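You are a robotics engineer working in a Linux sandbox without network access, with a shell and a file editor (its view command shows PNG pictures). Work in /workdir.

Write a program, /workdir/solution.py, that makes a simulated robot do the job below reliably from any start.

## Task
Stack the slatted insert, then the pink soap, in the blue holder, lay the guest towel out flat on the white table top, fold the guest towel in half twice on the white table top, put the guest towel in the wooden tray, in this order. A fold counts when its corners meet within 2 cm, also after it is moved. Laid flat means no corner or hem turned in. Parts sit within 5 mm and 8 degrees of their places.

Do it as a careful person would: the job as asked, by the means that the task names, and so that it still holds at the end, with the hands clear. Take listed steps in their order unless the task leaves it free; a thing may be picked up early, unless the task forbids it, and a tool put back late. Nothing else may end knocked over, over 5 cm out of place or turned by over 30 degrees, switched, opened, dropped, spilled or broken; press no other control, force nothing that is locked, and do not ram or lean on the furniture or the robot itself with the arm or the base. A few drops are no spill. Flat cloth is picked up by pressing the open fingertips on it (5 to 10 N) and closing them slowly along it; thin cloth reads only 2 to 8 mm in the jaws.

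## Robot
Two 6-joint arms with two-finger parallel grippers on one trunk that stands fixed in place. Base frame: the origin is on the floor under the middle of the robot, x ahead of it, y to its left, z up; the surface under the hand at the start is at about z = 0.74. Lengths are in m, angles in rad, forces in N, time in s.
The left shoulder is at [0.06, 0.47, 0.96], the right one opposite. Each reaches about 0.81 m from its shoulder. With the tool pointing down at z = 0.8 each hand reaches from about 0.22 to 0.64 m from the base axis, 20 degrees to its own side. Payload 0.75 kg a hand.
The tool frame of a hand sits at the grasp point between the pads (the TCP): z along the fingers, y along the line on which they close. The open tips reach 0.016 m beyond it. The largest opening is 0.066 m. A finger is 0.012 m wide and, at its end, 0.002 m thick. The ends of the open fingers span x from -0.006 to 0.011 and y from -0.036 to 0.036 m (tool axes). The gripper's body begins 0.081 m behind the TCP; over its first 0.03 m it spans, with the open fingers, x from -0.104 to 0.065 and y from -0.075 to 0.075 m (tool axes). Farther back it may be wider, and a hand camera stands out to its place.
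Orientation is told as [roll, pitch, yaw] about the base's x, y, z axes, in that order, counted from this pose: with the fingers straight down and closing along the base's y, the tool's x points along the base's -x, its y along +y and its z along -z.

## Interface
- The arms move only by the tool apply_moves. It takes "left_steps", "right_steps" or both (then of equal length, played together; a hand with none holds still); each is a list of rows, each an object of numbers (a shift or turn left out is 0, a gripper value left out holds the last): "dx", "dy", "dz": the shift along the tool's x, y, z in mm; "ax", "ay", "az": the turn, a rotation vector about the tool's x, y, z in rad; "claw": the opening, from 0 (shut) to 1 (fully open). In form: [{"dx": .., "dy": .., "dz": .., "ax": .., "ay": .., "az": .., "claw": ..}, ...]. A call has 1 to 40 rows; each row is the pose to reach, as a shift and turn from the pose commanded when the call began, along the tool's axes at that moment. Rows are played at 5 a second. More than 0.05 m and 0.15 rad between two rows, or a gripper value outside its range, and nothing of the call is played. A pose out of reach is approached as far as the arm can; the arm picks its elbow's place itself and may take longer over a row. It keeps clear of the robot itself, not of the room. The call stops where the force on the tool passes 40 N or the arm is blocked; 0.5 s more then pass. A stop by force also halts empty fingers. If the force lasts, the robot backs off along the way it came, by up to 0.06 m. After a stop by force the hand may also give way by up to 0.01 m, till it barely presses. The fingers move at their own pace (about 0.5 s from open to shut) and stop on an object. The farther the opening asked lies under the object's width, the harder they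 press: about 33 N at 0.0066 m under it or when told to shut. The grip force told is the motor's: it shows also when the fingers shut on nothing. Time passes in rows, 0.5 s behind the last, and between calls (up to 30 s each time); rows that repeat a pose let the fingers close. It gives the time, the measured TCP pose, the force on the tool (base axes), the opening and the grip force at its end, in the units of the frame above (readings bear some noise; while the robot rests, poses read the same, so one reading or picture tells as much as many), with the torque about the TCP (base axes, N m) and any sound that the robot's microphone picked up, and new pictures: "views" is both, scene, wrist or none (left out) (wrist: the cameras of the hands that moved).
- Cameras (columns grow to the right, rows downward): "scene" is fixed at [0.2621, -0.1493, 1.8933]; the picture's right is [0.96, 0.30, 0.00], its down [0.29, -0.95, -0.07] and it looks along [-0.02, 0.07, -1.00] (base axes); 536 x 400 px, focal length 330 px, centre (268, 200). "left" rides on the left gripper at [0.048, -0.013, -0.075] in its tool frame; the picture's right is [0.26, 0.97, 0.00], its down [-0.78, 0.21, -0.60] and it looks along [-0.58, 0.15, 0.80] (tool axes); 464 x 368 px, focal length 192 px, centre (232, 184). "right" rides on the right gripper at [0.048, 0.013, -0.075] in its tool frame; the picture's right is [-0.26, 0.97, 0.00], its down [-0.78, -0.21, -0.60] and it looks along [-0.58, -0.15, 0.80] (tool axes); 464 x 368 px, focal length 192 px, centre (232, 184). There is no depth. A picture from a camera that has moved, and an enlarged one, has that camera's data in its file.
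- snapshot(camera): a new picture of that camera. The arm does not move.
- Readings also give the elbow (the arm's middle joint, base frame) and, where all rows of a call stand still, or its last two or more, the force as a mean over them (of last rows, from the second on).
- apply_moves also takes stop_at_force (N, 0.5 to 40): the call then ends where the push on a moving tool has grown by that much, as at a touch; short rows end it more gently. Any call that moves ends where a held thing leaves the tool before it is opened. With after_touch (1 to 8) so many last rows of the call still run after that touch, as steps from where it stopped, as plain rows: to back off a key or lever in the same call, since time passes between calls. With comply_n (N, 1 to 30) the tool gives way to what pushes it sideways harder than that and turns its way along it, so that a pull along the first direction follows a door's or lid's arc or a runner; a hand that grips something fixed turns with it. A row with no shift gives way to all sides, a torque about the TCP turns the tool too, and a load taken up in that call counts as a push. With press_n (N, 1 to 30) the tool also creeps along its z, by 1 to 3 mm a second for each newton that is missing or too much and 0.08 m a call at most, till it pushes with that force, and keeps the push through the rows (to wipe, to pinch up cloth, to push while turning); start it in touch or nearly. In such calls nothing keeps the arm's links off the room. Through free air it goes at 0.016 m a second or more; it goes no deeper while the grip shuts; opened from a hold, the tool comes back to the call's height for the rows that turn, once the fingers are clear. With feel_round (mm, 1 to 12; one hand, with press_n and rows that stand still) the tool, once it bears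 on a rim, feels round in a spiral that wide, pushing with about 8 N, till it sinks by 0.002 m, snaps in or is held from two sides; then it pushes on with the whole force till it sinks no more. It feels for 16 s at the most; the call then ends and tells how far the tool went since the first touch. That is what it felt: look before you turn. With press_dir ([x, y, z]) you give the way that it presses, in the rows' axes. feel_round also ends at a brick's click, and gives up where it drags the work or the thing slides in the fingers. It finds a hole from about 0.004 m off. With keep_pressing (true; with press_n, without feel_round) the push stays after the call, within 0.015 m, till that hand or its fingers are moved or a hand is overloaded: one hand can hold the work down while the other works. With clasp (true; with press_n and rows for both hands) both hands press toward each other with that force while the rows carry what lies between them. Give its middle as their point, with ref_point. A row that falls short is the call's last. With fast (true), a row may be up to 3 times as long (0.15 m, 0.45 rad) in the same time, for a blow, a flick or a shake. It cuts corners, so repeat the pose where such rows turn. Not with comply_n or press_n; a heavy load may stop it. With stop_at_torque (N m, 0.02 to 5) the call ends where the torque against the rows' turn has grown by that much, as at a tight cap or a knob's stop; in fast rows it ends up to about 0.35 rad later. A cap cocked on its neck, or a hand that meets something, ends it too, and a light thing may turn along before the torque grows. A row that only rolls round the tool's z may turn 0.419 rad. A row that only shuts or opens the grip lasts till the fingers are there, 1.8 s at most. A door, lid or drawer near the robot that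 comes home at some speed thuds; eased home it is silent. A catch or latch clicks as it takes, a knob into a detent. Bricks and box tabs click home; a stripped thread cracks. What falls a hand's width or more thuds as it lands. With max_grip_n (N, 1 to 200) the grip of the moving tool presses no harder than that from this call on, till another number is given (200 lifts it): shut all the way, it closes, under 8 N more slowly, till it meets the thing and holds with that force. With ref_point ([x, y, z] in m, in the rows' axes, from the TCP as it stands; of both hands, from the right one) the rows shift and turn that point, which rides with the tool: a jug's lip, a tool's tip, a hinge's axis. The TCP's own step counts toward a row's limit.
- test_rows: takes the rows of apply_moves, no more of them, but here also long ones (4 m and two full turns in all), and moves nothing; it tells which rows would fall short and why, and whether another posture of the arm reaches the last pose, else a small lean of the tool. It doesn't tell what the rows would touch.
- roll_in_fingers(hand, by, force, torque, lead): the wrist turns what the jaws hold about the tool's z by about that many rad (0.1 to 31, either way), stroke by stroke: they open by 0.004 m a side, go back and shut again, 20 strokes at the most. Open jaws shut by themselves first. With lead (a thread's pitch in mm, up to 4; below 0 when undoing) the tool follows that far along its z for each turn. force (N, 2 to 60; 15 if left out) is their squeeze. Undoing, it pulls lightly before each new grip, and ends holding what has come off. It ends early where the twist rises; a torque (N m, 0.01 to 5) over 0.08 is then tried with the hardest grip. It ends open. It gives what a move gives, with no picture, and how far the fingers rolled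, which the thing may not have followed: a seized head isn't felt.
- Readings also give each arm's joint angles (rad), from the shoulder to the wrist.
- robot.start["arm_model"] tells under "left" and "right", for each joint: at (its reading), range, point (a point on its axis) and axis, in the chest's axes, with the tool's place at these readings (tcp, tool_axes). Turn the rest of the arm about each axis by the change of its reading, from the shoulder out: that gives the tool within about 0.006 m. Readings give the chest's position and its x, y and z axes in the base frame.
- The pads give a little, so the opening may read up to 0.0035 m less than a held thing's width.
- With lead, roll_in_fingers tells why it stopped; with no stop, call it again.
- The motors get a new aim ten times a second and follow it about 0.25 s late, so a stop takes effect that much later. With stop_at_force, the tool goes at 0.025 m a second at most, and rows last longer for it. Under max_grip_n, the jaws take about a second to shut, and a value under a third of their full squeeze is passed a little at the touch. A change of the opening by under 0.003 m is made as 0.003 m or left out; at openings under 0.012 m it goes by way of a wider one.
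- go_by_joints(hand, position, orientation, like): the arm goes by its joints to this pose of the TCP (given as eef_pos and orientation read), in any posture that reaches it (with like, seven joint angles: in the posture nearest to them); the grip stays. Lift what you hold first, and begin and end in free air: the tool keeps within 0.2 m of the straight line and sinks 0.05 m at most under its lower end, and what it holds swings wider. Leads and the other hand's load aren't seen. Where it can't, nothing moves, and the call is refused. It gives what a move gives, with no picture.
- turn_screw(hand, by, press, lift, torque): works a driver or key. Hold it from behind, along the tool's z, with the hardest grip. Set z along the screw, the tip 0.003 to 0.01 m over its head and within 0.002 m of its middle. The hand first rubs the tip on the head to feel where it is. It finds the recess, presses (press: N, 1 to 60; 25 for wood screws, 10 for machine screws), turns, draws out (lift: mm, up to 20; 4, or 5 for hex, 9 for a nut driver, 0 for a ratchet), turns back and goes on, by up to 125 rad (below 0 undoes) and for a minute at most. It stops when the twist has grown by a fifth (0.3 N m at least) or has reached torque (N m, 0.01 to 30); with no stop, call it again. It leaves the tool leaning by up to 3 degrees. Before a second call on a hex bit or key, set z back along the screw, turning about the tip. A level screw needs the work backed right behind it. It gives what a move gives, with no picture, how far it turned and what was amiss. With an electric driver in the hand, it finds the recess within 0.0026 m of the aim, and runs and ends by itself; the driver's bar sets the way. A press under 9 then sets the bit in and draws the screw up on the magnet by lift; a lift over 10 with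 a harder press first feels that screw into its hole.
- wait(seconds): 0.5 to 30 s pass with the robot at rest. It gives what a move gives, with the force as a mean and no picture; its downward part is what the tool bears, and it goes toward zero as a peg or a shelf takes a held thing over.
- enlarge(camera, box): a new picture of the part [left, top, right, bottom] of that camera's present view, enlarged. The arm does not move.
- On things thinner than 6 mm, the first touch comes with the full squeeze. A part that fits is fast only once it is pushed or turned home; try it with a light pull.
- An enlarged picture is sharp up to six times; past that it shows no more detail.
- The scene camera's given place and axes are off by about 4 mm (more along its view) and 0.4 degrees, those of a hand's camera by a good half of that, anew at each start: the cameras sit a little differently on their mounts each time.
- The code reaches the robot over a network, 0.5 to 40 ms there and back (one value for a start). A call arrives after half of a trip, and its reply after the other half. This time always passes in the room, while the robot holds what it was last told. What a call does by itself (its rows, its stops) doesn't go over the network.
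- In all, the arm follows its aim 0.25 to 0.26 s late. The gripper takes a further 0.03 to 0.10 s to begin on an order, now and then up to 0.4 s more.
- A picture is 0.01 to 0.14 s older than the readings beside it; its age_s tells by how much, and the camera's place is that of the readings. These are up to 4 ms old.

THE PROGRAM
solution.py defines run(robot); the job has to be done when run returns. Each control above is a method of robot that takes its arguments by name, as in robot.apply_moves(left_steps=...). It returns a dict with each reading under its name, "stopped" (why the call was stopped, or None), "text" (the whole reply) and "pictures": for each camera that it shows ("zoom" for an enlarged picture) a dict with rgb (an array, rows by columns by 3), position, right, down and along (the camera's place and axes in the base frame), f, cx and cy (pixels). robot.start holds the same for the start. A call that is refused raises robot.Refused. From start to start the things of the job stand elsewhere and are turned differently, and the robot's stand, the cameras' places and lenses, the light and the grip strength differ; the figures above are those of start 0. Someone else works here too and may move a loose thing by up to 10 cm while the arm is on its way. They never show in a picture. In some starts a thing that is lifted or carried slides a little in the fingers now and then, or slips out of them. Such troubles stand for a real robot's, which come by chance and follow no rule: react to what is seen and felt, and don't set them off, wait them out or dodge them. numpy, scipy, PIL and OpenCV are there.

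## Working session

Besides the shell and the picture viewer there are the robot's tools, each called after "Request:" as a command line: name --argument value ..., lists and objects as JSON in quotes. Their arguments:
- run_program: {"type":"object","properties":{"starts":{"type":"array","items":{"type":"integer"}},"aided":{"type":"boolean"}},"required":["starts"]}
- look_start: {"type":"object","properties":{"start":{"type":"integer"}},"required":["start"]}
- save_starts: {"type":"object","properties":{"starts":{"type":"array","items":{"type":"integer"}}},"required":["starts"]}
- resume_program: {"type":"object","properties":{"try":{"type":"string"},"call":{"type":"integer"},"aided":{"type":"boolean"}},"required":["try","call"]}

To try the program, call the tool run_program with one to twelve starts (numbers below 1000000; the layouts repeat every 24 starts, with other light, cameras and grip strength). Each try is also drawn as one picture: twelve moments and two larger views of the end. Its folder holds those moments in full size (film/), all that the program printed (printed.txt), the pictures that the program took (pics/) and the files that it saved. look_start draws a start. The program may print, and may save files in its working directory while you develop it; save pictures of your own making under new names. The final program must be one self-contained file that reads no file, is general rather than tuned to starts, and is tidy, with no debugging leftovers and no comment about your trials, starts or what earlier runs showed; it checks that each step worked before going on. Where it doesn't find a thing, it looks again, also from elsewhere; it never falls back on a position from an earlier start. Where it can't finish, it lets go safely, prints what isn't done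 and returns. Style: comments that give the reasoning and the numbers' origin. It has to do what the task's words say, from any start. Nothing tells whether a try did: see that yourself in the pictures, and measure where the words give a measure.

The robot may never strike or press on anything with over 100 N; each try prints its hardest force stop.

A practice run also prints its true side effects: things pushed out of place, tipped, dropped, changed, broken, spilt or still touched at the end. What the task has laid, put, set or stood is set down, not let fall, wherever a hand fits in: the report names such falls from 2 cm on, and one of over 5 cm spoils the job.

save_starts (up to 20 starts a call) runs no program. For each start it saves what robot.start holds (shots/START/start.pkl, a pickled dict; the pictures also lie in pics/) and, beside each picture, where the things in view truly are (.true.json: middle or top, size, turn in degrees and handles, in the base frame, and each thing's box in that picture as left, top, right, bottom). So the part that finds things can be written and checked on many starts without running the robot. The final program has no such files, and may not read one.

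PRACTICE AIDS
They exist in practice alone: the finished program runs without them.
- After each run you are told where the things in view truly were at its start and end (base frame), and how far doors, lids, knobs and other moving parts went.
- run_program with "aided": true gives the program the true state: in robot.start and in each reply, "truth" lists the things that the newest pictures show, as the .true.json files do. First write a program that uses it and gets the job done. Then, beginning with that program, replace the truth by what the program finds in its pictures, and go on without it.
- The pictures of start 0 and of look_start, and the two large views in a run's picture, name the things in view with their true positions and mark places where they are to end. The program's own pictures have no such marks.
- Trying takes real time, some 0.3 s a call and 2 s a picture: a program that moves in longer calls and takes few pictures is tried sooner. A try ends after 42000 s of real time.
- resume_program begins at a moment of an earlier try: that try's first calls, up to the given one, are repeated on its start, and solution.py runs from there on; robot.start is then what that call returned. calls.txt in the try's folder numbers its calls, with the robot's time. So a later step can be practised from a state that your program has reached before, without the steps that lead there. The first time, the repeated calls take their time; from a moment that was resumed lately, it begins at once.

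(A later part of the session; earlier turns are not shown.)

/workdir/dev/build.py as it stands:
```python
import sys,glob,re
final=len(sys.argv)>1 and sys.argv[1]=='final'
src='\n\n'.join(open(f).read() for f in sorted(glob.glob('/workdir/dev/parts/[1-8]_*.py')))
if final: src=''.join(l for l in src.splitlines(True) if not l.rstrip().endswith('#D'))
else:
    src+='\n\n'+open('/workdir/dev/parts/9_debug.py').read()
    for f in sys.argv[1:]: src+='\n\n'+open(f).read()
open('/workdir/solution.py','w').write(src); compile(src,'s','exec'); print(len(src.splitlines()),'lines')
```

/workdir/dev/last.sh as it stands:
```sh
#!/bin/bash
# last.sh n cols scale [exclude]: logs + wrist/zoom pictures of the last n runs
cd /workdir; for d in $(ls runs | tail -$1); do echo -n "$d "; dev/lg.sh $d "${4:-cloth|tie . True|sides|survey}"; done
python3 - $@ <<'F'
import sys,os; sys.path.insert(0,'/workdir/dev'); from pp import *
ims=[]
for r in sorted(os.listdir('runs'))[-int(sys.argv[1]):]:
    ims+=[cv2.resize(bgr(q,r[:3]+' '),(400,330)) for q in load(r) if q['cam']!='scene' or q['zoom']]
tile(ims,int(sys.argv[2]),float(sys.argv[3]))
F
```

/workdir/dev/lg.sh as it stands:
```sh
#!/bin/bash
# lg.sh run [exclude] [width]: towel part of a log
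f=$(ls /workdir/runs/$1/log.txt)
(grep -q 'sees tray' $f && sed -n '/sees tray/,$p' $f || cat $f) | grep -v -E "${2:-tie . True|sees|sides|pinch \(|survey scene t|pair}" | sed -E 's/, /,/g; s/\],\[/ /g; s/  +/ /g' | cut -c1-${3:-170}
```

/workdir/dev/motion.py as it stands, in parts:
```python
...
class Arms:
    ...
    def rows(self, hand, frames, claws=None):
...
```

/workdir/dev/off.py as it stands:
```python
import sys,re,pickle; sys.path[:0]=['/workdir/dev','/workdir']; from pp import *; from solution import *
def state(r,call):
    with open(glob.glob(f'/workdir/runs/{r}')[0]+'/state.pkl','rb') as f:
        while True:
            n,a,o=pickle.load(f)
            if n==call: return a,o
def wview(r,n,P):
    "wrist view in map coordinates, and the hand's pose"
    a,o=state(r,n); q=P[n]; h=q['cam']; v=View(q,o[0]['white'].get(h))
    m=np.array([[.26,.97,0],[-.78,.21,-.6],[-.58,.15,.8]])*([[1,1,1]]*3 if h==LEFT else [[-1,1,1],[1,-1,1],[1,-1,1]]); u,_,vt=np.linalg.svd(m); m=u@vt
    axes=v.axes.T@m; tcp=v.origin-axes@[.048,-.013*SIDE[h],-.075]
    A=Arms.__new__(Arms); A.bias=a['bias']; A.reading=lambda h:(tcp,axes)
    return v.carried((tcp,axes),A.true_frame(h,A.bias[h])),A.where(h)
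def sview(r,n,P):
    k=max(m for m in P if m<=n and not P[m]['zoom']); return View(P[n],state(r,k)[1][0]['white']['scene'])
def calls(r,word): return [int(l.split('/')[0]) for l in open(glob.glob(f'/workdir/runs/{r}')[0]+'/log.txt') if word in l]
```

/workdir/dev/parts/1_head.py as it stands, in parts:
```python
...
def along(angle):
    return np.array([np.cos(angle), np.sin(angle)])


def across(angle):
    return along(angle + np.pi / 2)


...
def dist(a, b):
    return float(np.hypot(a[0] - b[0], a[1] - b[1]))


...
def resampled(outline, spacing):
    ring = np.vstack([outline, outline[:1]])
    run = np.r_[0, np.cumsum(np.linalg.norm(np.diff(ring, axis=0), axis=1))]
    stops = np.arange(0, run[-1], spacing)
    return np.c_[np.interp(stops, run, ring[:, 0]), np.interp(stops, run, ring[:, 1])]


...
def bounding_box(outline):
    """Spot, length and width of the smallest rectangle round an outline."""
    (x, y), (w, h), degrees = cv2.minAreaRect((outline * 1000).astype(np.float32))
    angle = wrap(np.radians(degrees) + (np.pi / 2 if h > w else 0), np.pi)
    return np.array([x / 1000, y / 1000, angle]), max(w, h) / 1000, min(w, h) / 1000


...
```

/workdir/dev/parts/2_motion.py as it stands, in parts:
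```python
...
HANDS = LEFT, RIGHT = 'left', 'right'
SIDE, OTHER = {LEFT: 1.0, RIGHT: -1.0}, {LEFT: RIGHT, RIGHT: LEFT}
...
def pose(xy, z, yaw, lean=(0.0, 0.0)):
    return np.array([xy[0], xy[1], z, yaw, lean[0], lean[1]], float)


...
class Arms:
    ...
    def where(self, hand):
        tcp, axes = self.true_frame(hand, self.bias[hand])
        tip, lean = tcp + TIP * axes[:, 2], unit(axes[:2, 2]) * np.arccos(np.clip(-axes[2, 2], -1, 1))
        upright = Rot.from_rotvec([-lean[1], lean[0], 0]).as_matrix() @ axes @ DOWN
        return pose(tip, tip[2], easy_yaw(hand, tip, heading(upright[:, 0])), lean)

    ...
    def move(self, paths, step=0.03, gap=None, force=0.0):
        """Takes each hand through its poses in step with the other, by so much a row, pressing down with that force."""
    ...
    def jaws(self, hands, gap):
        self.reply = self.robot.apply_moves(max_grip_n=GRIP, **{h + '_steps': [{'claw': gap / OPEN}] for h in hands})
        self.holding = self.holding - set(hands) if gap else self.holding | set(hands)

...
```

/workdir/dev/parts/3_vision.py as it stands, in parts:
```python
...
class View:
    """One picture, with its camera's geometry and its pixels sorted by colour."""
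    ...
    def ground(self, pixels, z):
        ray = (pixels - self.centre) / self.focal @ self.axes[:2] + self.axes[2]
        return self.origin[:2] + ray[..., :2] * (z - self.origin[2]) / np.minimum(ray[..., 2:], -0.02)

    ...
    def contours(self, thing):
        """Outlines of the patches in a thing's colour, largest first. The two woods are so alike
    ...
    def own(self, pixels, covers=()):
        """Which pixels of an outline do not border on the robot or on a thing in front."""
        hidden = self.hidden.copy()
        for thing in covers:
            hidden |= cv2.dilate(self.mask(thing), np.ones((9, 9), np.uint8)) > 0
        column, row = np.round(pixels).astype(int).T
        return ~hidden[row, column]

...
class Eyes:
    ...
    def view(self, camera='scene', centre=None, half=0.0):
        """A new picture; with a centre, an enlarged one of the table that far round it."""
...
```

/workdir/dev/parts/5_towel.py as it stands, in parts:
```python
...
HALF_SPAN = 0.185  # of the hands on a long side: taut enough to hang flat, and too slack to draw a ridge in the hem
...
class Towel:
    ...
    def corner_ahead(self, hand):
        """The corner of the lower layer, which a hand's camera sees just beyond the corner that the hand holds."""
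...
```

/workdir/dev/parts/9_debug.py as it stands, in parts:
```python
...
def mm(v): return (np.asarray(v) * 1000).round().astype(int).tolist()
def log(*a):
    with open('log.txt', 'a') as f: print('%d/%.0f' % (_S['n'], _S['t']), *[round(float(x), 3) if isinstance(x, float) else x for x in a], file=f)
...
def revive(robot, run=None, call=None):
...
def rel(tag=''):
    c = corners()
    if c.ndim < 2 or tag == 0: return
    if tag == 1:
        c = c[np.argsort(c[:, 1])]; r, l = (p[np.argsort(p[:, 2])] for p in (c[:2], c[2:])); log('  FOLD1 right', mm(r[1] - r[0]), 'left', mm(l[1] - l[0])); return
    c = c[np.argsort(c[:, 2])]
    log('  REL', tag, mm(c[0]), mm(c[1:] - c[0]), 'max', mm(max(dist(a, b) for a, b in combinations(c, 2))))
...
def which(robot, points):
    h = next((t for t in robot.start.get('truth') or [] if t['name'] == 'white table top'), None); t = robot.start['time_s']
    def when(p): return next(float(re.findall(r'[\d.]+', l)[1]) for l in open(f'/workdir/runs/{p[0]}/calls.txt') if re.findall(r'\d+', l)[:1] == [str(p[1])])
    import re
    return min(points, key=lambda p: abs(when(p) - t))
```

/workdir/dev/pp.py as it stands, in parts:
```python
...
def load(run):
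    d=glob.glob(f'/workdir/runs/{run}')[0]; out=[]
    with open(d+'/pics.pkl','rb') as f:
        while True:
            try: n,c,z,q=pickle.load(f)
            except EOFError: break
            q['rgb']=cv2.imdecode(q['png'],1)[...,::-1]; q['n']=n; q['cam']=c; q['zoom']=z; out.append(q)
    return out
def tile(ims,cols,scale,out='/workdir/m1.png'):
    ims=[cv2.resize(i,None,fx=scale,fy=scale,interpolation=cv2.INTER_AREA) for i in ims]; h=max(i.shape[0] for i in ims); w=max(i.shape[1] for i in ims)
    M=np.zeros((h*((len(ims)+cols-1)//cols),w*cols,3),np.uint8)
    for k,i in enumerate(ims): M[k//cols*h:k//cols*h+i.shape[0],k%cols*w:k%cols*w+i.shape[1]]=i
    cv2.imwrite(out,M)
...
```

```bash
cd /workdir; dev/last.sh 2 6 .52; sed -n '/FOLD1/,/REL/p' runs/135_start6/log.txt | grep -E 'pinch|tie'; python3 - <<'F'
import sys; sys.path.insert(0,'/workdir/dev'); from off import *
ims=[]
for r in ('140_*','144_*','141_*','145_*'):
    P={q['n']:q for q in load(r)}; n=[k for k in P if P[k]['cam']=='left'][0]
    v,p=wview(r,n,P); e=np.vstack(v.contours('towel')); e=e[v.own(e)]; g=v.ground(e,.748)-p[:2]; u=g@along(p[3]); w=g@across(p[3]); out=[]
    for lo,hi in ((-.13,-.10),(-.08,-.05),(-.02,.02)):
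        k=(u>lo)&(u<hi); L=np.median(w[k&(w<-.04)]); R=np.median(w[k&(w>.04)]); out+=[np.round([L*1e3,R*1e3,-(L+R)*500])]
    print(r,*out); ims+=[bgr(P[n],r[:4])]
tile(ims,4,.68)
F
```

```text
144_start0 0/0 ('137_start0',270) 0.012
282/412 REL 2 [454,110,743] [[-2,-3,11 -1,-2,17 -2,5,24]] max 8
145_start6 0/0 ('135_start6',363) -0.014
375/533 REL 2 [454,116,743] [[9,6,5 6,-7,9 -90,88,26]] max 135
352/505   tie l True [-1, -4, 3, -6, -2, -1] rest [1, 2] 85
359/512   pinch ('l', [407, 174, 746, -1593, -18, -800], [0, 2, 9], 18.8)
140_* [nan 71. nan] [-75.  63.   6.] [-71.  62.   5.]
144_* [nan 64. nan] [-80.  58.  11.] [-82.  56.  13.]
141_* [nan 67. nan] [-83.  68.   7.] [-84.  56.  14.]
145_* [nan 77. nan] [-71.  75.  -2.] [-68.  71.  -1.]
numpy/_core/fromnumeric.py:3860: RuntimeWarning: Mean of empty slice.
  return _methods._mean(a, axis=axis, dtype=dtype,
numpy/_core/_methods.py:144: RuntimeWarning: invalid value encountered in scalar divide
  ret = ret.dtype.type(ret / rcount)
```

View /workdir/m1.png

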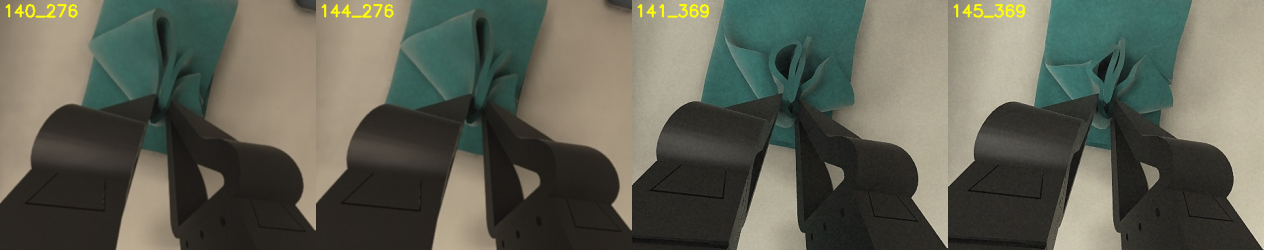

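```bash
cd /workdir
python3 - <<'F'
import sys; sys.path.insert(0,'/workdir/dev'); from off import *
ims=[]
R=['137_start0','137_start8','136_start17','137_start22','137_start3']; PP={r:{q['n']:q for q in load(r)} for r in R}
for j in (0,1,2,3):
  for r in R:
    q=PP[r][calls(r,' peek')[j]-1]; im=q['rgb'][:200,110:350].astype(float); im=(255*(im/im.max())**.7).astype(np.uint8); ims+=[bgr({**q,'rgb':im},r[-2:]+' ')]
tile(ims,5,1.05)
F
```

```text
(no output)
```

View /workdir/m1.png

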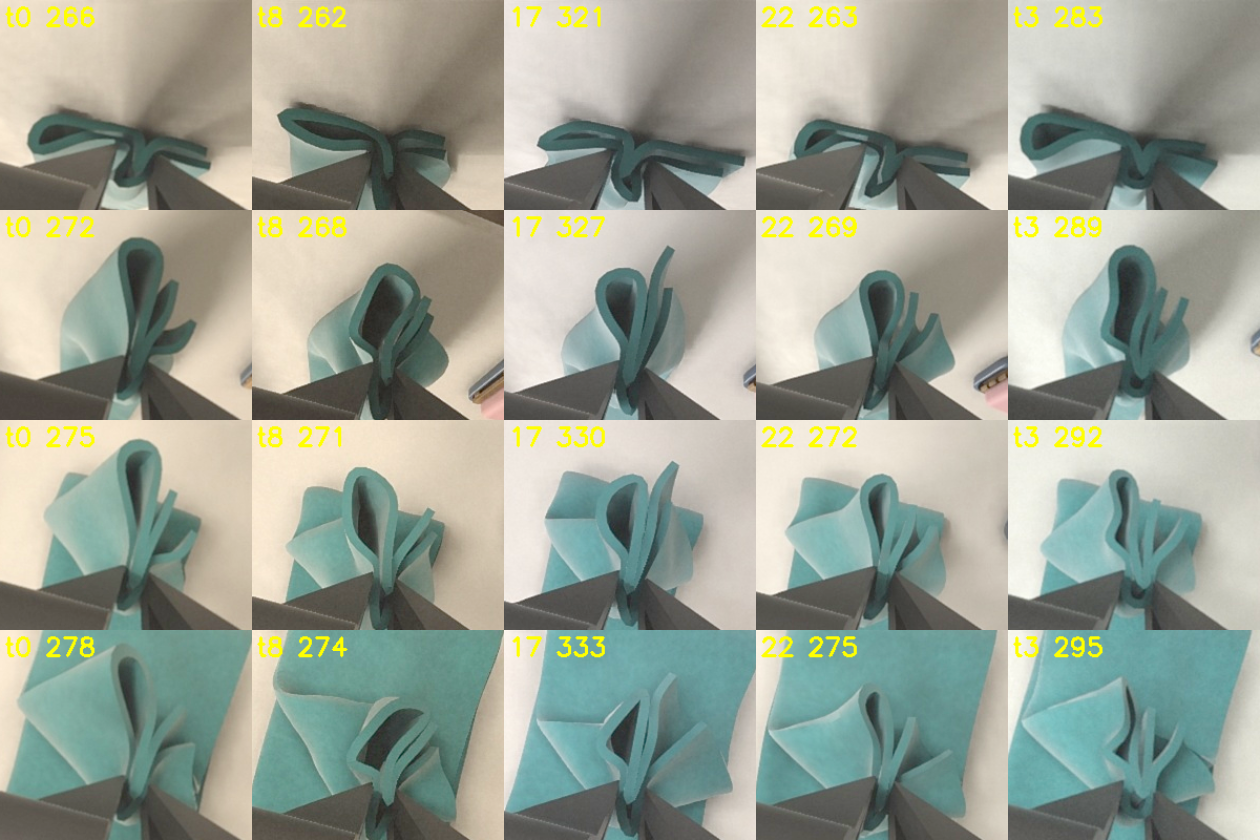

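```bash
cd /workdir && cat > dev/t10.py <<'F'
from off import *
import os
D=[]
for r in sorted(os.listdir('/workdir/runs')):
    if int(r[:3])<100 or not os.path.exists(f'/workdir/runs/{r}/pics.pkl'): continue
    white=None
    for q in load(r):
        if q['cam']!='scene': continue
        if not q['zoom']:
            if white is None: white=View(q).white
            continue
        t=next((t for t in q['truth'] or [] if t['name']=='guest towel'),None)
        if not t or t['lies_open']>.31: continue
        c=np.array(t['own_corners']); 
        if np.sort([dist(a,b) for a,b in combinations(c,2)])[2]>.06 or c[:,2].max()>.78: continue
        if any(abs(c-d[2]).max()<.002 for d in D): continue
        v=View(q,white); cs=v.contours('towel')
        if not cs or v.own(cs[0]).mean()<.97: continue
        D.append((r,q['n'],c,{k:x for k,x in q.items() if k!='rgb'},white))
pickle.dump(D,open('/workdir/dev/quarters.pkl','wb')); print(len(D))
F
cat > dev/t11.py <<'F'
from off import *
D=pickle.load(open('/workdir/dev/quarters.pkl','rb')); rows=[]
for r,n,c,q,white in D:
    q['rgb']=cv2.imdecode(q['png'],1)[...,::-1]; v=View(q,white); z=c[:,2].min()+.008
    o=resampled(v.ground(v.contours('towel')[0],z),.002); spot,L,W=bounding_box(o); d=c[:,:2].mean(0)-spot[:2]
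    e=spot[2] if d@along(spot[2])>0 else spot[2]+np.pi; u=(o-spot[:2])@along(e); w=(o-spot[:2])@across(e)
    def width(a,b): k=(u>a)&(u<b); return np.median(w[k&(w>0)])-np.median(w[k&(w<0)])
    def length(a,b): k=(w>a)&(w<b); return np.median(u[k&(u>0)])-np.median(u[k&(u<0)])
    c=c[np.argsort(c[:,2])]; h=(c[:,:2]-c[0,:2])@across(e); g=(c[:,:2]-c[0,:2])@along(e)
    rows.append((mm(max(dist(a,b) for a,b in combinations(c,2))),r[:3]+'s'+r[9:],'h',mm(h[1:]),'g',mm(g[1:]),'W',mm([width(-.085,-.07),width(.055,.075)]),'L',mm([length(-.05,-.03),length(.03,.05)])))
for x in sorted(rows): print(*[str(y).replace(', ',',') for y in x])
F
cd dev; python3 t10.py; python3 t11.py 2>/dev/null
```

```text
48
6 136s17 h [3,5,6] g [0,4,0] W [139,141] L [193,196]
7 111s6 h [1,2,-1] g [2,7,0] W [140,140] L [194,197]
7 136s17 h [3,5,7] g [0,5,1] W [142,141] L [195,198]
8 116s6 h [-1,3,4] g [0,6,2] W [139,137] L [196,197]
8 136s17 h [-1,-2,4] g [0,5,0] W [144,141] L [191,198]
8 144s0 h [-2,-1,-2] g [3,2,-5] W [141,137] L [198,198]
9 110s6 h [1,9,7] g [-3,1,-5] W [143,147] L [199,200]
9 119s6 h [1,9,7] g [-3,1,-5] W [144,148] L [197,200]
9 120s6 h [2,9,7] g [-3,1,-6] W [144,148] L [197,200]
10 110s6 h [2,10,7] g [-3,1,-5] W [144,148] L [196,199]
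11 114s6 h [-2,6,7] g [0,5,-5] W [139,141] L [191,201]
11 137s0 h [-2,-10,-11] g [3,5,-3] W [139,144] L [193,201]
11 137s22 h [4,1,5] g [1,4,-7] W [137,140] L [196,202]
12 142s0 h [-2,-10,-10] g [3,7,-3] W [139,143] L [198,200]
13 137s0 h [-2,-12,-12] g [3,6,-1] W [139,145] L [198,199]
13 137s8 h [10,2,-3] g [-1,7,-3] W [137,138] L [197,202]
13 137s8 h [10,2,-3] g [-1,7,-2] W [137,138] L [196,202]
14 137s22 h [-13,0,-1] g [2,3,-5] W [145,136] L [196,199]
14 138s0 h [-2,-13,-14] g [3,5,-1] W [139,145] L [198,200]
15 115s6 h [-15,-10,-9] g [-2,4,-5] W [145,151] L [193,200]
15 137s22 h [-14,1,-1] g [3,3,-5] W [141,137] L [198,200]
15 140s0 h [-2,-13,-15] g [3,7,1] W [139,147] L [197,200]
16 131s6 h [-16,-11,-8] g [-2,5,-3] W [144,150] L [194,201]
16 137s3 h [9,11,13] g [0,5,-10] W [135,138] L [194,198]
16 137s3 h [9,11,14] g [1,6,-9] W [135,137] L [195,199]
16 137s8 h [1,-9,-7] g [3,14,1] W [138,145] L [195,204]
16 137s8 h [2,-9,-7] g [3,14,0] W [139,144] L [199,206]
17 129s6 h [-17,-10,-7] g [4,10,2] W [141,146] L [194,202]
17 130s6 h [-17,-12,-9] g [0,6,-1] W [144,148] L [193,200]
18 137s3 h [10,11,14] g [0,5,-11] W [139,140] L [194,199]
19 113s6 h [19,5,6] g [-3,7,0] W [140,150] L [193,197]
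20 112s6 h [-20,-13,-11] g [-1,6,-1] W [146,155] L [194,199]
22 135s6 h [4,18,22] g [-1,7,-3] W [141,149] L [198,202]
23 100s6 h [2,-12,5] g [-3,2,-14] W [145,147] L [200,204]
23 121s6 h [1,-12,5] g [-3,3,-13] W [144,147] L [201,204]
23 135s6 h [5,19,22] g [-2,6,-5] W [141,153] L [196,204]
23 135s6 h [10,23,20] g [-5,3,-3] W [149,151] L [200,197]
24 103s6 h [1,-13,6] g [-4,5,-9] W [142,147] L [197,204]
24 122s6 h [2,-12,6] g [-3,2,-14] W [144,147] L [201,204]
24 135s6 h [10,24,20] g [-5,2,-3] W [148,151] L [200,202]
24 141s6 h [10,24,21] g [-4,3,-1] W [147,150] L [199,203]
25 100s6 h [1,-13,5] g [-3,3,-15] W [143,145] L [197,201]
25 137s0 h [-9,-23,-18] g [4,10,1] W [142,153] L [187,203]
27 143s6 h [10,27,26] g [-5,3,-3] W [149,156] L [202,202]
29 133s6 h [-15,-28,-11] g [1,8,-10] W [144,153] L [189,207]
30 118s6 h [-18,-15,10] g [16,5,5] W [147,157] L [181,200]
37 100s6 h [-24,-36,-22] g [0,9,-4] W [146,163] L [196,200]
135 145s6 h [9,6,-88] g [-6,7,-90] W [143,138] L [196,205]
```

```bash
cd /workdir
cat > dev/x9.py <<'E'
PTS = [('136_start17', 303), ('137_start8', 243), ('137_start0', 246), ('137_start22', 243)]
def run(robot):
    pt = which(robot, PTS); log(pt); arms, eyes, towel, stack = revive(robot, *pt); toe = 1.9
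    def tell(t):
        for h in HANDS: eyes.view(h)
        arms.robot.snapshot(camera='scene'); log(t, *[mm(arms.where(h) - arms.aim[h])[:4] for h in HANDS]); rel(1)
    lower = {h: towel.corner_ahead(h) for h in HANDS}
    middle = (lower[LEFT][1] + lower[RIGHT][1]) / 2 - 0.011
    def go(z): arms.move({h: pose([lower[h][0] - .008, middle + HALF_SPAN * SIDE[h]], z, -toe * SIDE[h]) for h in HANDS}, step=0.01)
    go(.785); go(.756); tell('down')
    arms.jaws(HANDS, .04); tell('open')
    go(.796); tell('up')
E
python3 dev/build.py dev/x9.py
```

```text
1376 lines
```

Request:
resume_program --try "136_start17" --call 303 --aided true

```text
start 17: the program ran to its end; ended at 459 s after 17 calls; force stops 0; side effects: none; picture: runs/146_start17/film.png
truly, at the start (base frame, m): soap holder middle [0.505, 0.113, 0.748], turned 142.0 degrees; slatted insert middle [0.553, 0.29, 0.748], turned -156.0 degrees; guest soap middle [0.675, 0.141, 0.753], turned 91.0 degrees; guest towel middle [0.349, 0.366, 0.76], its own corners [[0.339, 0.467, 0.743], [0.307, 0.335, 0.743], [0.301, 0.24, 0.758], [0.431, 0.479, 0.743]], 29% lying open; white table top top [0.57, 0.03, 0.74], turned -90.0 degrees; towel tray top [0.469, -0.241, 0.746], turned -91.0 degrees; wooden tray middle [0.469, -0.241, 0.751], turned -91.0 degrees
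truly, at the end (base frame, m): soap holder middle [0.602, 0.398, 0.748], turned 176.0 degrees; slatted insert middle [0.6, 0.397, 0.754], turned 177.0 degrees; guest soap middle [0.601, 0.396, 0.776], turned 177.0 degrees; guest towel middle [0.406, 0.087, 0.746], its own corners [[0.479, -0.106, 0.747], [0.467, 0.29, 0.747], [0.455, 0.282, 0.749], [0.475, -0.108, 0.753]], 52% lying open; white table top top [0.57, 0.03, 0.74], turned -90.0 degrees; towel tray top [0.469, -0.241, 0.746], turned -91.0 degrees; wooden tray middle [0.469, -0.241, 0.751], turned -91.0 degrees
```

Request:
resume_program --try "137_start8" --call 243 --aided true

```text
start 8: the program ran to its end; ended at 375 s after 17 calls; force stops 0; side effects: none; picture: runs/147_start8/film.png
truly, at the start (base frame, m): soap holder middle [0.545, 0.161, 0.748], turned -109.0 degrees; slatted insert middle [0.562, 0.308, 0.748], turned -36.0 degrees; guest soap middle [0.656, -0.129, 0.753], turned 147.0 degrees; guest towel middle [0.327, 0.184, 0.76], its own corners [[0.331, 0.287, 0.743], [0.28, 0.162, 0.743], [0.264, 0.058, 0.757], [0.417, 0.287, 0.743]], 29% lying open; white table top top [0.57, -0.17, 0.74], turned -90.0 degrees; towel tray top [0.561, -0.392, 0.746], turned -102.0 degrees
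truly, at the end (base frame, m): soap holder middle [0.581, 0.355, 0.748], turned -91.0 degrees; slatted insert middle [0.581, 0.353, 0.754], turned -91.0 degrees; guest soap middle [0.582, 0.355, 0.776], turned 89.0 degrees; guest towel middle [0.388, 0.002, 0.746], its own corners [[0.436, 0.199, 0.745], [0.466, -0.19, 0.749], [0.464, -0.189, 0.743], [0.428, 0.208, 0.743]], 51% lying open; white table top top [0.57, -0.17, 0.74], turned -90.0 degrees; towel tray top [0.561, -0.392, 0.746], turned -102.0 degrees; wooden tray middle [0.561, -0.392, 0.751], turned -102.0 degrees
```

Request:
resume_program --try "137_start0" --call 246 --aided true

```text
start 0: the program ran to its end; ended at 377 s after 17 calls; force stops 0; side effects: none; picture: runs/148_start0/film.png
truly, at the start (base frame, m): soap holder middle [0.478, 0.13, 0.748], turned -152.0 degrees; slatted insert middle [0.543, 0.295, 0.748], turned 73.0 degrees; guest soap middle [0.577, 0.018, 0.753], turned -148.0 degrees; guest towel middle [0.325, 0.183, 0.761], its own corners [[0.334, 0.283, 0.743], [0.277, 0.161, 0.743], [0.27, 0.124, 0.796], [0.417, 0.272, 0.743]], 27% lying open; white table top top [0.52, -0.12, 0.74], turned -90.0 degrees; towel tray top [0.375, -0.436, 0.746], turned -82.0 degrees; wooden tray middle [0.375, -0.436, 0.751], turned -82.0 degrees
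truly, at the end (base frame, m): soap holder middle [0.585, 0.396, 0.748], turned -82.0 degrees; slatted insert middle [0.582, 0.395, 0.754], turned 98.0 degrees; guest soap middle [0.586, 0.397, 0.776], turned -82.0 degrees; guest towel middle [0.391, 0.005, 0.746], its own corners [[0.462, -0.192, 0.757], [0.454, 0.199, 0.753], [0.444, 0.211, 0.744], [0.467, -0.187, 0.743]], 52% lying open; white table top top [0.52, -0.12, 0.74], turned -90.0 degrees; towel tray top [0.375, -0.436, 0.746], turned -82.0 degrees; wooden tray middle [0.375, -0.436, 0.751], turned -82.0 degrees
```

```bash
cd /workdir; dev/last.sh 3 6 .52; python3 - <<'F'
import sys,os; sys.path.insert(0,'/workdir/dev'); from pp import *
ims=[]
for r in sorted(os.listdir('runs'))[-3:]:
    P=[q for q in load(r) if q['cam']!='scene'][2:]
    for q in P[::2]+P[1::2]:
        im=q['rgb'][20:190,128:336].astype(float); im=(255*(im/im.max())**.7).astype(np.uint8); ims+=[bgr({**q,'rgb':im},q['cam'][0])]
tile(ims,6,1)
F
```

```text
146_start17 0/0 ('136_start17',303)
312/456 down [-3,0,-4,-7] [0,-2,-1,7]
312/456 FOLD1 right [-11,-2,8] left [-10,-12,12]
316/457 open [-3,0,-4,-7] [0,-2,-2,9]
316/457 FOLD1 right [-4,-2,6] left [-18,-13,20]
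320/459 up [-1,0,-3,-8] [1,-3,-4,8]
320/459 FOLD1 right [-4,-2,6] left [-12,-8,2]
147_start8 0/0 ('137_start8',243)
252/373 down [-2,-1,-1,-10] [0,-3,-4,10]
252/373 FOLD1 right [-5,-9,9] left [-6,-10,26]
256/374 open [-1,1,-2,-5] [1,-6,-5,1]
256/374 FOLD1 right [2,-1,6] left [4,-8,5]
260/375 up [1,0,-1,-5] [2,-6,-5,2]
260/375 FOLD1 right [2,-1,6] left [8,-9,2]
148_start0 0/0 ('137_start0',246)
255/374 down [-1,0,-1,-3] [2,-3,-2,6]
255/374 FOLD1 right [-7,-5,21] left [-4,-15,18]
259/375 open [-2,0,-2,-3] [1,-4,-4,2]
259/375 FOLD1 right [-5,-5,14] left [-13,-25,29]
263/377 up [0,-1,-2,-8] [2,-2,-2,3]
263/377 FOLD1 right [-5,-5,14] left [10,-12,9]
```

View /workdir/m1.png

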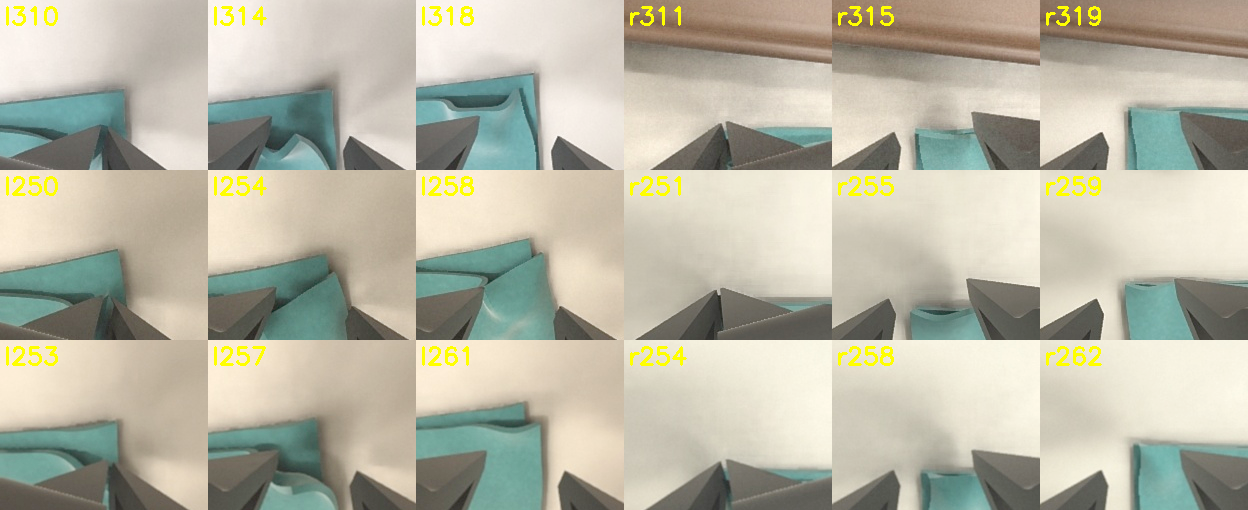

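```bash
cd /workdir/dev/parts && wc -l * && cat 1_head* 2_motion*
```

```text
  110 1_head.py
  241 2_motion.py
  307 3_vision.py
  197 4_stack.py
  390 5_towel.py
   44 6_main.py
   61 9_debug.py
 1350 total
"""Stack insert and soap in the holder, spread the towel, fold it twice and put it in the tray.

The scene camera's picture is the map; before every touch a hand camera ties the hand to it.
Each stage is a loop of look, act, look again, so a miss, a slip or a moved thing is met by
going on from what is then seen.

A pose is [x, y, z, yaw, lean x, lean y]: the point between the fingertips, the heading of the
gripper's front (the side opposite its camera) and the way in which the fingers lean.
A spot is [x, y, yaw]: the middle of a thing and the heading of its long side.
"""
from collections import namedtuple
from contextlib import suppress
from copy import copy
from itertools import combinations, dropwhile

import cv2
import numpy as np
from scipy.ndimage import map_coordinates
from scipy.optimize import least_squares
from scipy.spatial import cKDTree
from scipy.spatial.transform import Rotation as Rot

TABLE_Z = 0.74


class Setback(Exception):
    """A step did not work; the hands let go and the stage looks again."""


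# ------------------------------------------------------------------ plane geometry

def unit(v):
    v = np.asarray(v, float)
    return v / max(np.linalg.norm(v), 1e-9)


def heading(v):
    return float(np.arctan2(v[1], v[0]))


def along(angle):
    return np.array([np.cos(angle), np.sin(angle)])


def across(angle):
    return along(angle + np.pi / 2)


def wrap(angle, period=2 * np.pi):
    return (angle + period / 2) % period - period / 2


def dist(a, b):
    return float(np.hypot(a[0] - b[0], a[1] - b[1]))


def cross(a, b):
    return a[..., 0] * b[..., 1] - a[..., 1] * b[..., 0]


def off_segment(points, a, b):
    """Distances of points from the segment a-b; the arguments broadcast."""
    share = np.sum((points - a) * (b - a), -1) / np.maximum(np.sum((b - a) ** 2, -1), 1e-12)
    return np.linalg.norm(points - a - np.clip(share, 0, 1)[..., None] * (b - a), axis=-1)


def area(outline):
    return cv2.contourArea(outline.astype(np.float32))


def hull(points):
    return points[cv2.convexHull(points.astype(np.float32), returnPoints=False)[:, 0]]


def resampled(outline, spacing):
    ring = np.vstack([outline, outline[:1]])
    run = np.r_[0, np.cumsum(np.linalg.norm(np.diff(ring, axis=0), axis=1))]
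    stops = np.arange(0, run[-1], spacing)
    return np.c_[np.interp(stops, run, ring[:, 0]), np.interp(stops, run, ring[:, 1])]


def fit_line(points):
    """A point on the line and its direction; points over 1.5 mm off count less."""
    vx, vy, x, y = cv2.fitLine((points * 1000).astype(np.float32), cv2.DIST_HUBER, 1.5, 0.01, 0.001).ravel()
    return np.array([x, y], float) / 1000, np.array([vx, vy], float)


def meet(a, b):
    return a[0] + a[1] * cross(b[0] - a[0], b[1]) / (cross(a[1], b[1]) or 1e-9)


def bounding_box(outline):
    """Spot, length and width of the smallest rectangle round an outline."""
    (x, y), (w, h), degrees = cv2.minAreaRect((outline * 1000).astype(np.float32))
    angle = wrap(np.radians(degrees) + (np.pi / 2 if h > w else 0), np.pi)
    return np.array([x / 1000, y / 1000, angle]), max(w, h) / 1000, min(w, h) / 1000


def quadrangle(outline):
    """Where lines through an outline's four sides meet: near left, near right, far right, far left."""
    spot, length, width = bounding_box(outline)
    d, lines = outline - spot[:2], []
    for k in range(4):
        out = along(spot[2] + k * np.pi / 2)
        span, depth = (width, length) if k % 2 == 0 else (length, width)
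        side = outline[(d @ out > depth / 4) & (abs(cross(out, d)) < span / 2 - 0.02)]
        lines.append(fit_line(side) if len(side) > 5 else (spot[:2] + out * depth / 2, across(heading(out))))
    corners = np.array([meet(lines[k - 1], lines[k]) for k in range(4)])
    right, left = (pair[np.argsort(pair[:, 0])] for pair in np.split(corners[np.argsort(corners[:, 1])], 2))
    return np.array([left[0], right[0], right[1], left[1]])
# ------------------------------------------------------------------ the arms

HANDS = LEFT, RIGHT = 'left', 'right'
SIDE, OTHER = {LEFT: 1.0, RIGHT: -1.0}, {LEFT: RIGHT, RIGHT: LEFT}
SHOULDER = {h: np.array([0.06, 0.47 * SIDE[h], 0.96]) for h in HANDS}
UPPER_ARM, FOREARM, WRIST_TO_TCP, ELBOW_BEND = 0.3059, 0.300, 0.1997, 0.1963  # from the arm model's joint points
STRETCH, SHOULDER_STOP = 0.587, 1.21  # the farthest that the wrist gets from the shoulder; that joint's range
TIP, OPEN = 0.016, 0.066  # how far the fingertips reach beyond the TCP; the full opening
DOWN = np.diag([-1.0, 1.0, -1.0])  # the tool's axes at orientation zero
GRIP = 15.0  # N: holds cloth and parts, and neither kinks the one nor dents the other

# Per joint, as measured from commands against readings: the lag by friction (rad) and the stiffness (N m/rad).
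FRICTION = np.array([0.005, 0.011, 0.011, 0.002, 0.006, 0.008])
STIFFNESS = np.array([43.0, 265.0, 227.0, 10.4, 37.0, 10.4])
# An arm's bias is how far its six joints stand from their readings, and how far the map is shifted
# against it. The first row is its spread at the start, the second its change from place to place.
BIAS_SPREAD = np.array([0.020, 0.015, 0.015, 0.070, 0.020, 0.100, 0.008, 0.008, 0.005])
BIAS_DRIFT = np.array([0.002, 0.002, 0.002, 0.008, 0.005, 0.008, 0.002, 0.002, 0.001])


def pose(xy, z, yaw, lean=(0.0, 0.0)):
    return np.array([xy[0], xy[1], z, yaw, lean[0], lean[1]], float)


def shifted(p, dx=0.0, dy=0.0, dz=0.0):
    return p + [dx, dy, dz, 0, 0, 0]


def at_height(p, z):
    return shifted(p, dz=z - p[2])


def azimuth(hand, xy):
    return heading(np.asarray(xy)[:2] - SHOULDER[hand][:2])


def easy_yaw(hand, xy, yaw, period=2 * np.pi):
    """Of the yaws that come to the same, the one that twists the wrist least."""
    return azimuth(hand, xy) + wrap(yaw - azimuth(hand, xy), period)


def frame(p):
    """A pose as TCP and tool axes."""
    axes = (Rot.from_rotvec([p[5], -p[4], 0]) * Rot.from_euler('z', p[3])).as_matrix() @ DOWN
    return p[:3] - TIP * axes[:, 2], axes


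def step_between(a, b):
    """Shift and turn from one frame to another, in the first one's axes."""
    return (b[0] - a[0]) @ a[1], Rot.from_matrix(a[1].T @ b[1]).as_rotvec()


def inverse(hand, tcp, axes):
    w = tcp - WRIST_TO_TCP * axes[:, 2] - SHOULDER[hand]
    elbow = np.arccos(np.clip((w @ w - UPPER_ARM ** 2 - FOREARM ** 2) / (2 * UPPER_ARM * FOREARM), -1, 1))
    upper = np.arctan2(np.hypot(w[0], w[1]), w[2]) - heading([UPPER_ARM, 0] + FOREARM * along(elbow))
    m = Rot.from_euler('ZY', [heading(w), upper + elbow]).as_matrix().T @ axes
    return np.array([heading(w), upper - ELBOW_BEND, elbow + ELBOW_BEND,
                     heading(m[:, 2]), np.arccos(np.clip(m[2, 2], -1, 1)), np.arctan2(m[2, 1], -m[2, 0])])


def forward(hand, q):
    upper = Rot.from_euler('ZY', [q[0], q[1] + ELBOW_BEND]).as_matrix()
    fore = Rot.from_euler('ZY', [q[0], q[1] + q[2]]).as_matrix()
    axes = fore @ Rot.from_euler('ZYZ', q[3:]).as_matrix()
    return SHOULDER[hand] + UPPER_ARM * upper[:, 2] + FOREARM * fore[:, 2] + WRIST_TO_TCP * axes[:, 2], axes


def sag(q):
    """What shoulder and elbow need on top of their angles to carry the arm, fitted to readings at rest."""
    upper, fore = np.sin(q[1] + ELBOW_BEND), np.sin(q[1] + q[2])
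    return np.array([0, -0.012 * upper - 0.010 * fore, -0.011 * fore, 0, 0, 0])


def yielding(hand, q, force):
    """What the joints need on top of their angles to press down with that force."""
    if not force:
        return np.zeros(6)
    levers = (np.array([forward(hand, q + d)[0][2] for d in np.eye(6) * 1e-4]) - forward(hand, q)[0][2]) / 1e-4
    return -force * levers / STIFFNESS


def stretch(hand, p):
    tcp, axes = frame(p)
    return np.linalg.norm(tcp - WRIST_TO_TCP * axes[:, 2] - SHOULDER[hand])


def reachable(hand, p, spare=0.0):
    return stretch(hand, p) <= STRETCH - spare and inverse(hand, *frame(p))[1] <= SHOULDER_STOP


def within_reach(hand, p):
    """The pose, leaning away from the shoulder by as much more as the arm needs to get there."""
    out = np.r_[0, 0, 0, 0, along(azimuth(hand, p))]
    low, high = 0.0, 0.0 if stretch(hand, p) <= STRETCH else 1.3
    while high - low > 1e-3:
        middle = (low + high) / 2
        low, high = (low, middle) if stretch(hand, p + out * middle) <= STRETCH else (middle, high)
    return p + out * high


class Arms:
    """Moves the hands through poses of the map, allowing for soft joints and for false readings."""

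    def __init__(self, robot):
        self.robot, self.reply = robot, robot.wait(seconds=0.5)
        self.bias = {h: np.zeros(9) for h in HANDS}
        self.doubt = {h: np.diag(BIAS_SPREAD ** 2) for h in HANDS}
        self.aim, self.command, self.lag = {}, {}, {}
        self.holding, self.adrift = set(), set()
        for h in HANDS:
            self.anchor(h)

    def reading(self, hand):
        axes = Rot.from_euler('xyz', self.reply[hand + '_orientation']).as_matrix() @ DOWN
        return np.array(self.reply[hand + '_eef_pos'], float), axes

    def true_frame(self, hand, bias):
        tcp, axes = forward(hand, inverse(hand, *self.reading(hand)) + bias[:6])
        return tcp + bias[6:], axes

    def where(self, hand):
        tcp, axes = self.true_frame(hand, self.bias[hand])
        tip, lean = tcp + TIP * axes[:, 2], unit(axes[:2, 2]) * np.arccos(np.clip(-axes[2, 2], -1, 1))
        upright = Rot.from_rotvec([-lean[1], lean[0], 0]).as_matrix() @ axes @ DOWN
        return pose(tip, tip[2], easy_yaw(hand, tip, heading(upright[:, 0])), lean)

    def gap(self, hand):
        return self.reply[hand + '_finger_gap']

    def joints(self, hand, p):
        """What the joints read when the hand is at that pose."""
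        bias = self.bias[hand]
        return inverse(hand, *frame(within_reach(hand, shifted(p, *-bias[6:])))) - bias[:6]

    def anchor(self, hand):
        """Rows count from the commanded pose, which no reading tells; this reckons it from the hand's place."""
        q = inverse(hand, *self.reading(hand))
        self.command[hand], self.aim[hand], self.lag[hand] = forward(hand, q + sag(q)), self.where(hand), np.zeros(6)

    def row(self, hand, goal, gap):
        shift, turn = step_between(self.command[hand], goal)
        row = dict(zip(('dx', 'dy', 'dz', 'ax', 'ay', 'az'), np.r_[shift * 1000, turn].tolist()))
        return row if gap is None else {**row, 'claw': gap / OPEN}

    def play(self, frames, gap=None):
        """Commands a list of frames for each hand, halving steps that are too long for a row. Any stop is a setback."""
        frames, k = {h: [self.command[h]] + f for h, f in frames.items()}, 1
        while k < max(map(len, frames.values())):
            steps = {h: step_between(f[k - 1], f[k]) for h, f in frames.items()}
            if all(np.linalg.norm(shift) < 0.048 and np.linalg.norm(turn) < 0.14 for shift, turn in steps.values()):
                k += 1
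                continue
            for h, f in frames.items():
                f.insert(k, ((f[k - 1][0] + f[k][0]) / 2, f[k - 1][1] @ Rot.from_rotvec(steps[h][1] / 2).as_matrix()))
        for i in range(1, k, 40):
            rows = {h + '_steps': [self.row(h, goal, gap) for goal in f[i:i + 40]] for h, f in frames.items()}
            self.reply = self.robot.apply_moves(max_grip_n=GRIP, **rows)
            stop = self.reply['stopped']
            for h, f in frames.items():
                self.command[h] = f[i:i + 40][-1]
                if stop or any(key.startswith(h + ' hand out of reach') for key in self.reply):
                    log('  !!', h, stop, [v for k, v in self.reply.items() if 'out of reach' in k], self.aim[h], self.where(h))  #D
                    self.anchor(h)
                    self.adrift.add(h)
            if stop:
                raise Setback(f'the move stopped: {stop}')

    def move(self, paths, step=0.03, gap=None, force=0.0):
        """Takes each hand through its poses in step with the other, by so much a row, pressing down with that force."""
        paths = {h: np.vstack([self.aim[h], p]) for h, p in paths.items()}
        legs = np.diff(list(paths.values()), axis=1)
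        turns = abs(legs[..., 3]) + np.linalg.norm(legs[..., 4:], axis=2)
        counts = np.maximum(np.linalg.norm(legs[..., :3], axis=2) / step, turns / 0.1).max(0).astype(int) + 1
        frames = {h: [] for h in paths}
        for h, path in paths.items():
            last = self.joints(h, path[0])
            for p in np.vstack([np.linspace(a, b, n + 1)[1:] for a, b, n in zip(path, path[1:], counts)]):
                q = self.joints(h, p)
                self.lag[h] = np.clip(self.lag[h] + (q - last) * 4, -FRICTION, FRICTION)  # lead each joint on its way
                frames[h].append(forward(h, q + sag(q) + self.lag[h] + yielding(h, q, force)))
                last = q
            self.aim[h] = path[-1]
        self.play(frames, gap)

    def settle(self, hand):
        """Nudges the joints that friction has left short, till the hand is within 1.5 mm."""
        for _ in range(3):
            if np.linalg.norm((self.where(hand) - self.aim[hand])[:3]) <= 0.0015:
                break
            want, command = self.joints(hand, self.aim[hand]), inverse(hand, *self.command[hand])
            error = want - inverse(hand, *self.reading(hand))
            breakaway = want + sag(want) + np.sign(error) * FRICTION * 0.8
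            goal = np.where((breakaway - command - error) * error > 0, breakaway, command + error)
            self.play({hand: [forward(hand, np.where(abs(error) > 0.0015, goal, command))]})

    def bear(self, hands, force):
        """Sinks with a push of 2 N till the hands rest on something, then presses with that force."""
        for _ in range(25):
            before = {h: self.where(h)[2] for h in hands}
            self.aim.update({h: at_height(self.aim[h], before[h]) for h in hands})
            self.move({h: shifted(self.aim[h], dz=-0.001) for h in hands}, force=2.0)
            if all(before[h] - self.where(h)[2] < 0.0005 for h in hands):
                break
        for _ in range(1 + int(force / 10)):  # cloth gives under a hard press, which takes the press away again
            for h in hands:
                self.aim[h], self.lag[h] = at_height(self.aim[h], self.where(h)[2]), np.zeros(6)
            self.move({h: self.aim[h] for h in hands}, force=force)

    def jaws(self, hands, gap):
        self.reply = self.robot.apply_moves(max_grip_n=GRIP, **{h + '_steps': [{'claw': gap / OPEN}] for h in hands})
        self.holding = self.holding - set(hands) if gap else self.holding | set(hands)

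    def park(self, hands=HANDS, place=(0.06, 0.25)):
        """Lifts the hands clear and takes them over the robot's own platform, where they hide nothing."""
        goals = {h: pose([place[0], place[1] * SIDE[h]], 0.97, -1.2 * SIDE[h]) for h in hands}
        paths = {h: [at_height(self.aim[h], max(self.aim[h][2], 0.87)), at_height((self.aim[h] + p) / 2, p[2]), p]
                 for h, p in goals.items() if dist(self.aim[h], p) > 0.02}
        if paths:
            self.move(paths)
        for h, p in goals.items():
            if h in self.adrift or self.reply[h + '_joint angles'][5] < 0:  # a lost command or a flipped wrist
                tcp, axes = self.command[h]
                posture = np.insert(self.joints(h, p) * [-SIDE[h], 1, 1, -SIDE[h], 1, -SIDE[h]], 2, 0)
                self.reply = self.robot.go_by_joints(hand=h, position=tcp.tolist(), like=posture.tolist(),
                                                     orientation=Rot.from_matrix(axes @ DOWN).as_euler('xyz').tolist())
                self.adrift.discard(h)

    def let_go(self):
        """Sets down whatever is held, where it is, and parks."""
        for h in HANDS:
            self.aim[h] = self.where(h)
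        for h in sorted(self.holding):
            with suppress(Setback, self.robot.Refused):
                if self.gap(h) > 0.001:
                    self.move({h: at_height(self.aim[h], min(self.aim[h][2], 0.78))}, step=0.015)
                if self.gap(h) > 0.03:
                    self.bear([h], 0.0)
            self.jaws([h], min(self.gap(h) + 0.03, OPEN))
        with suppress(Setback, self.robot.Refused):
            self.park()
```

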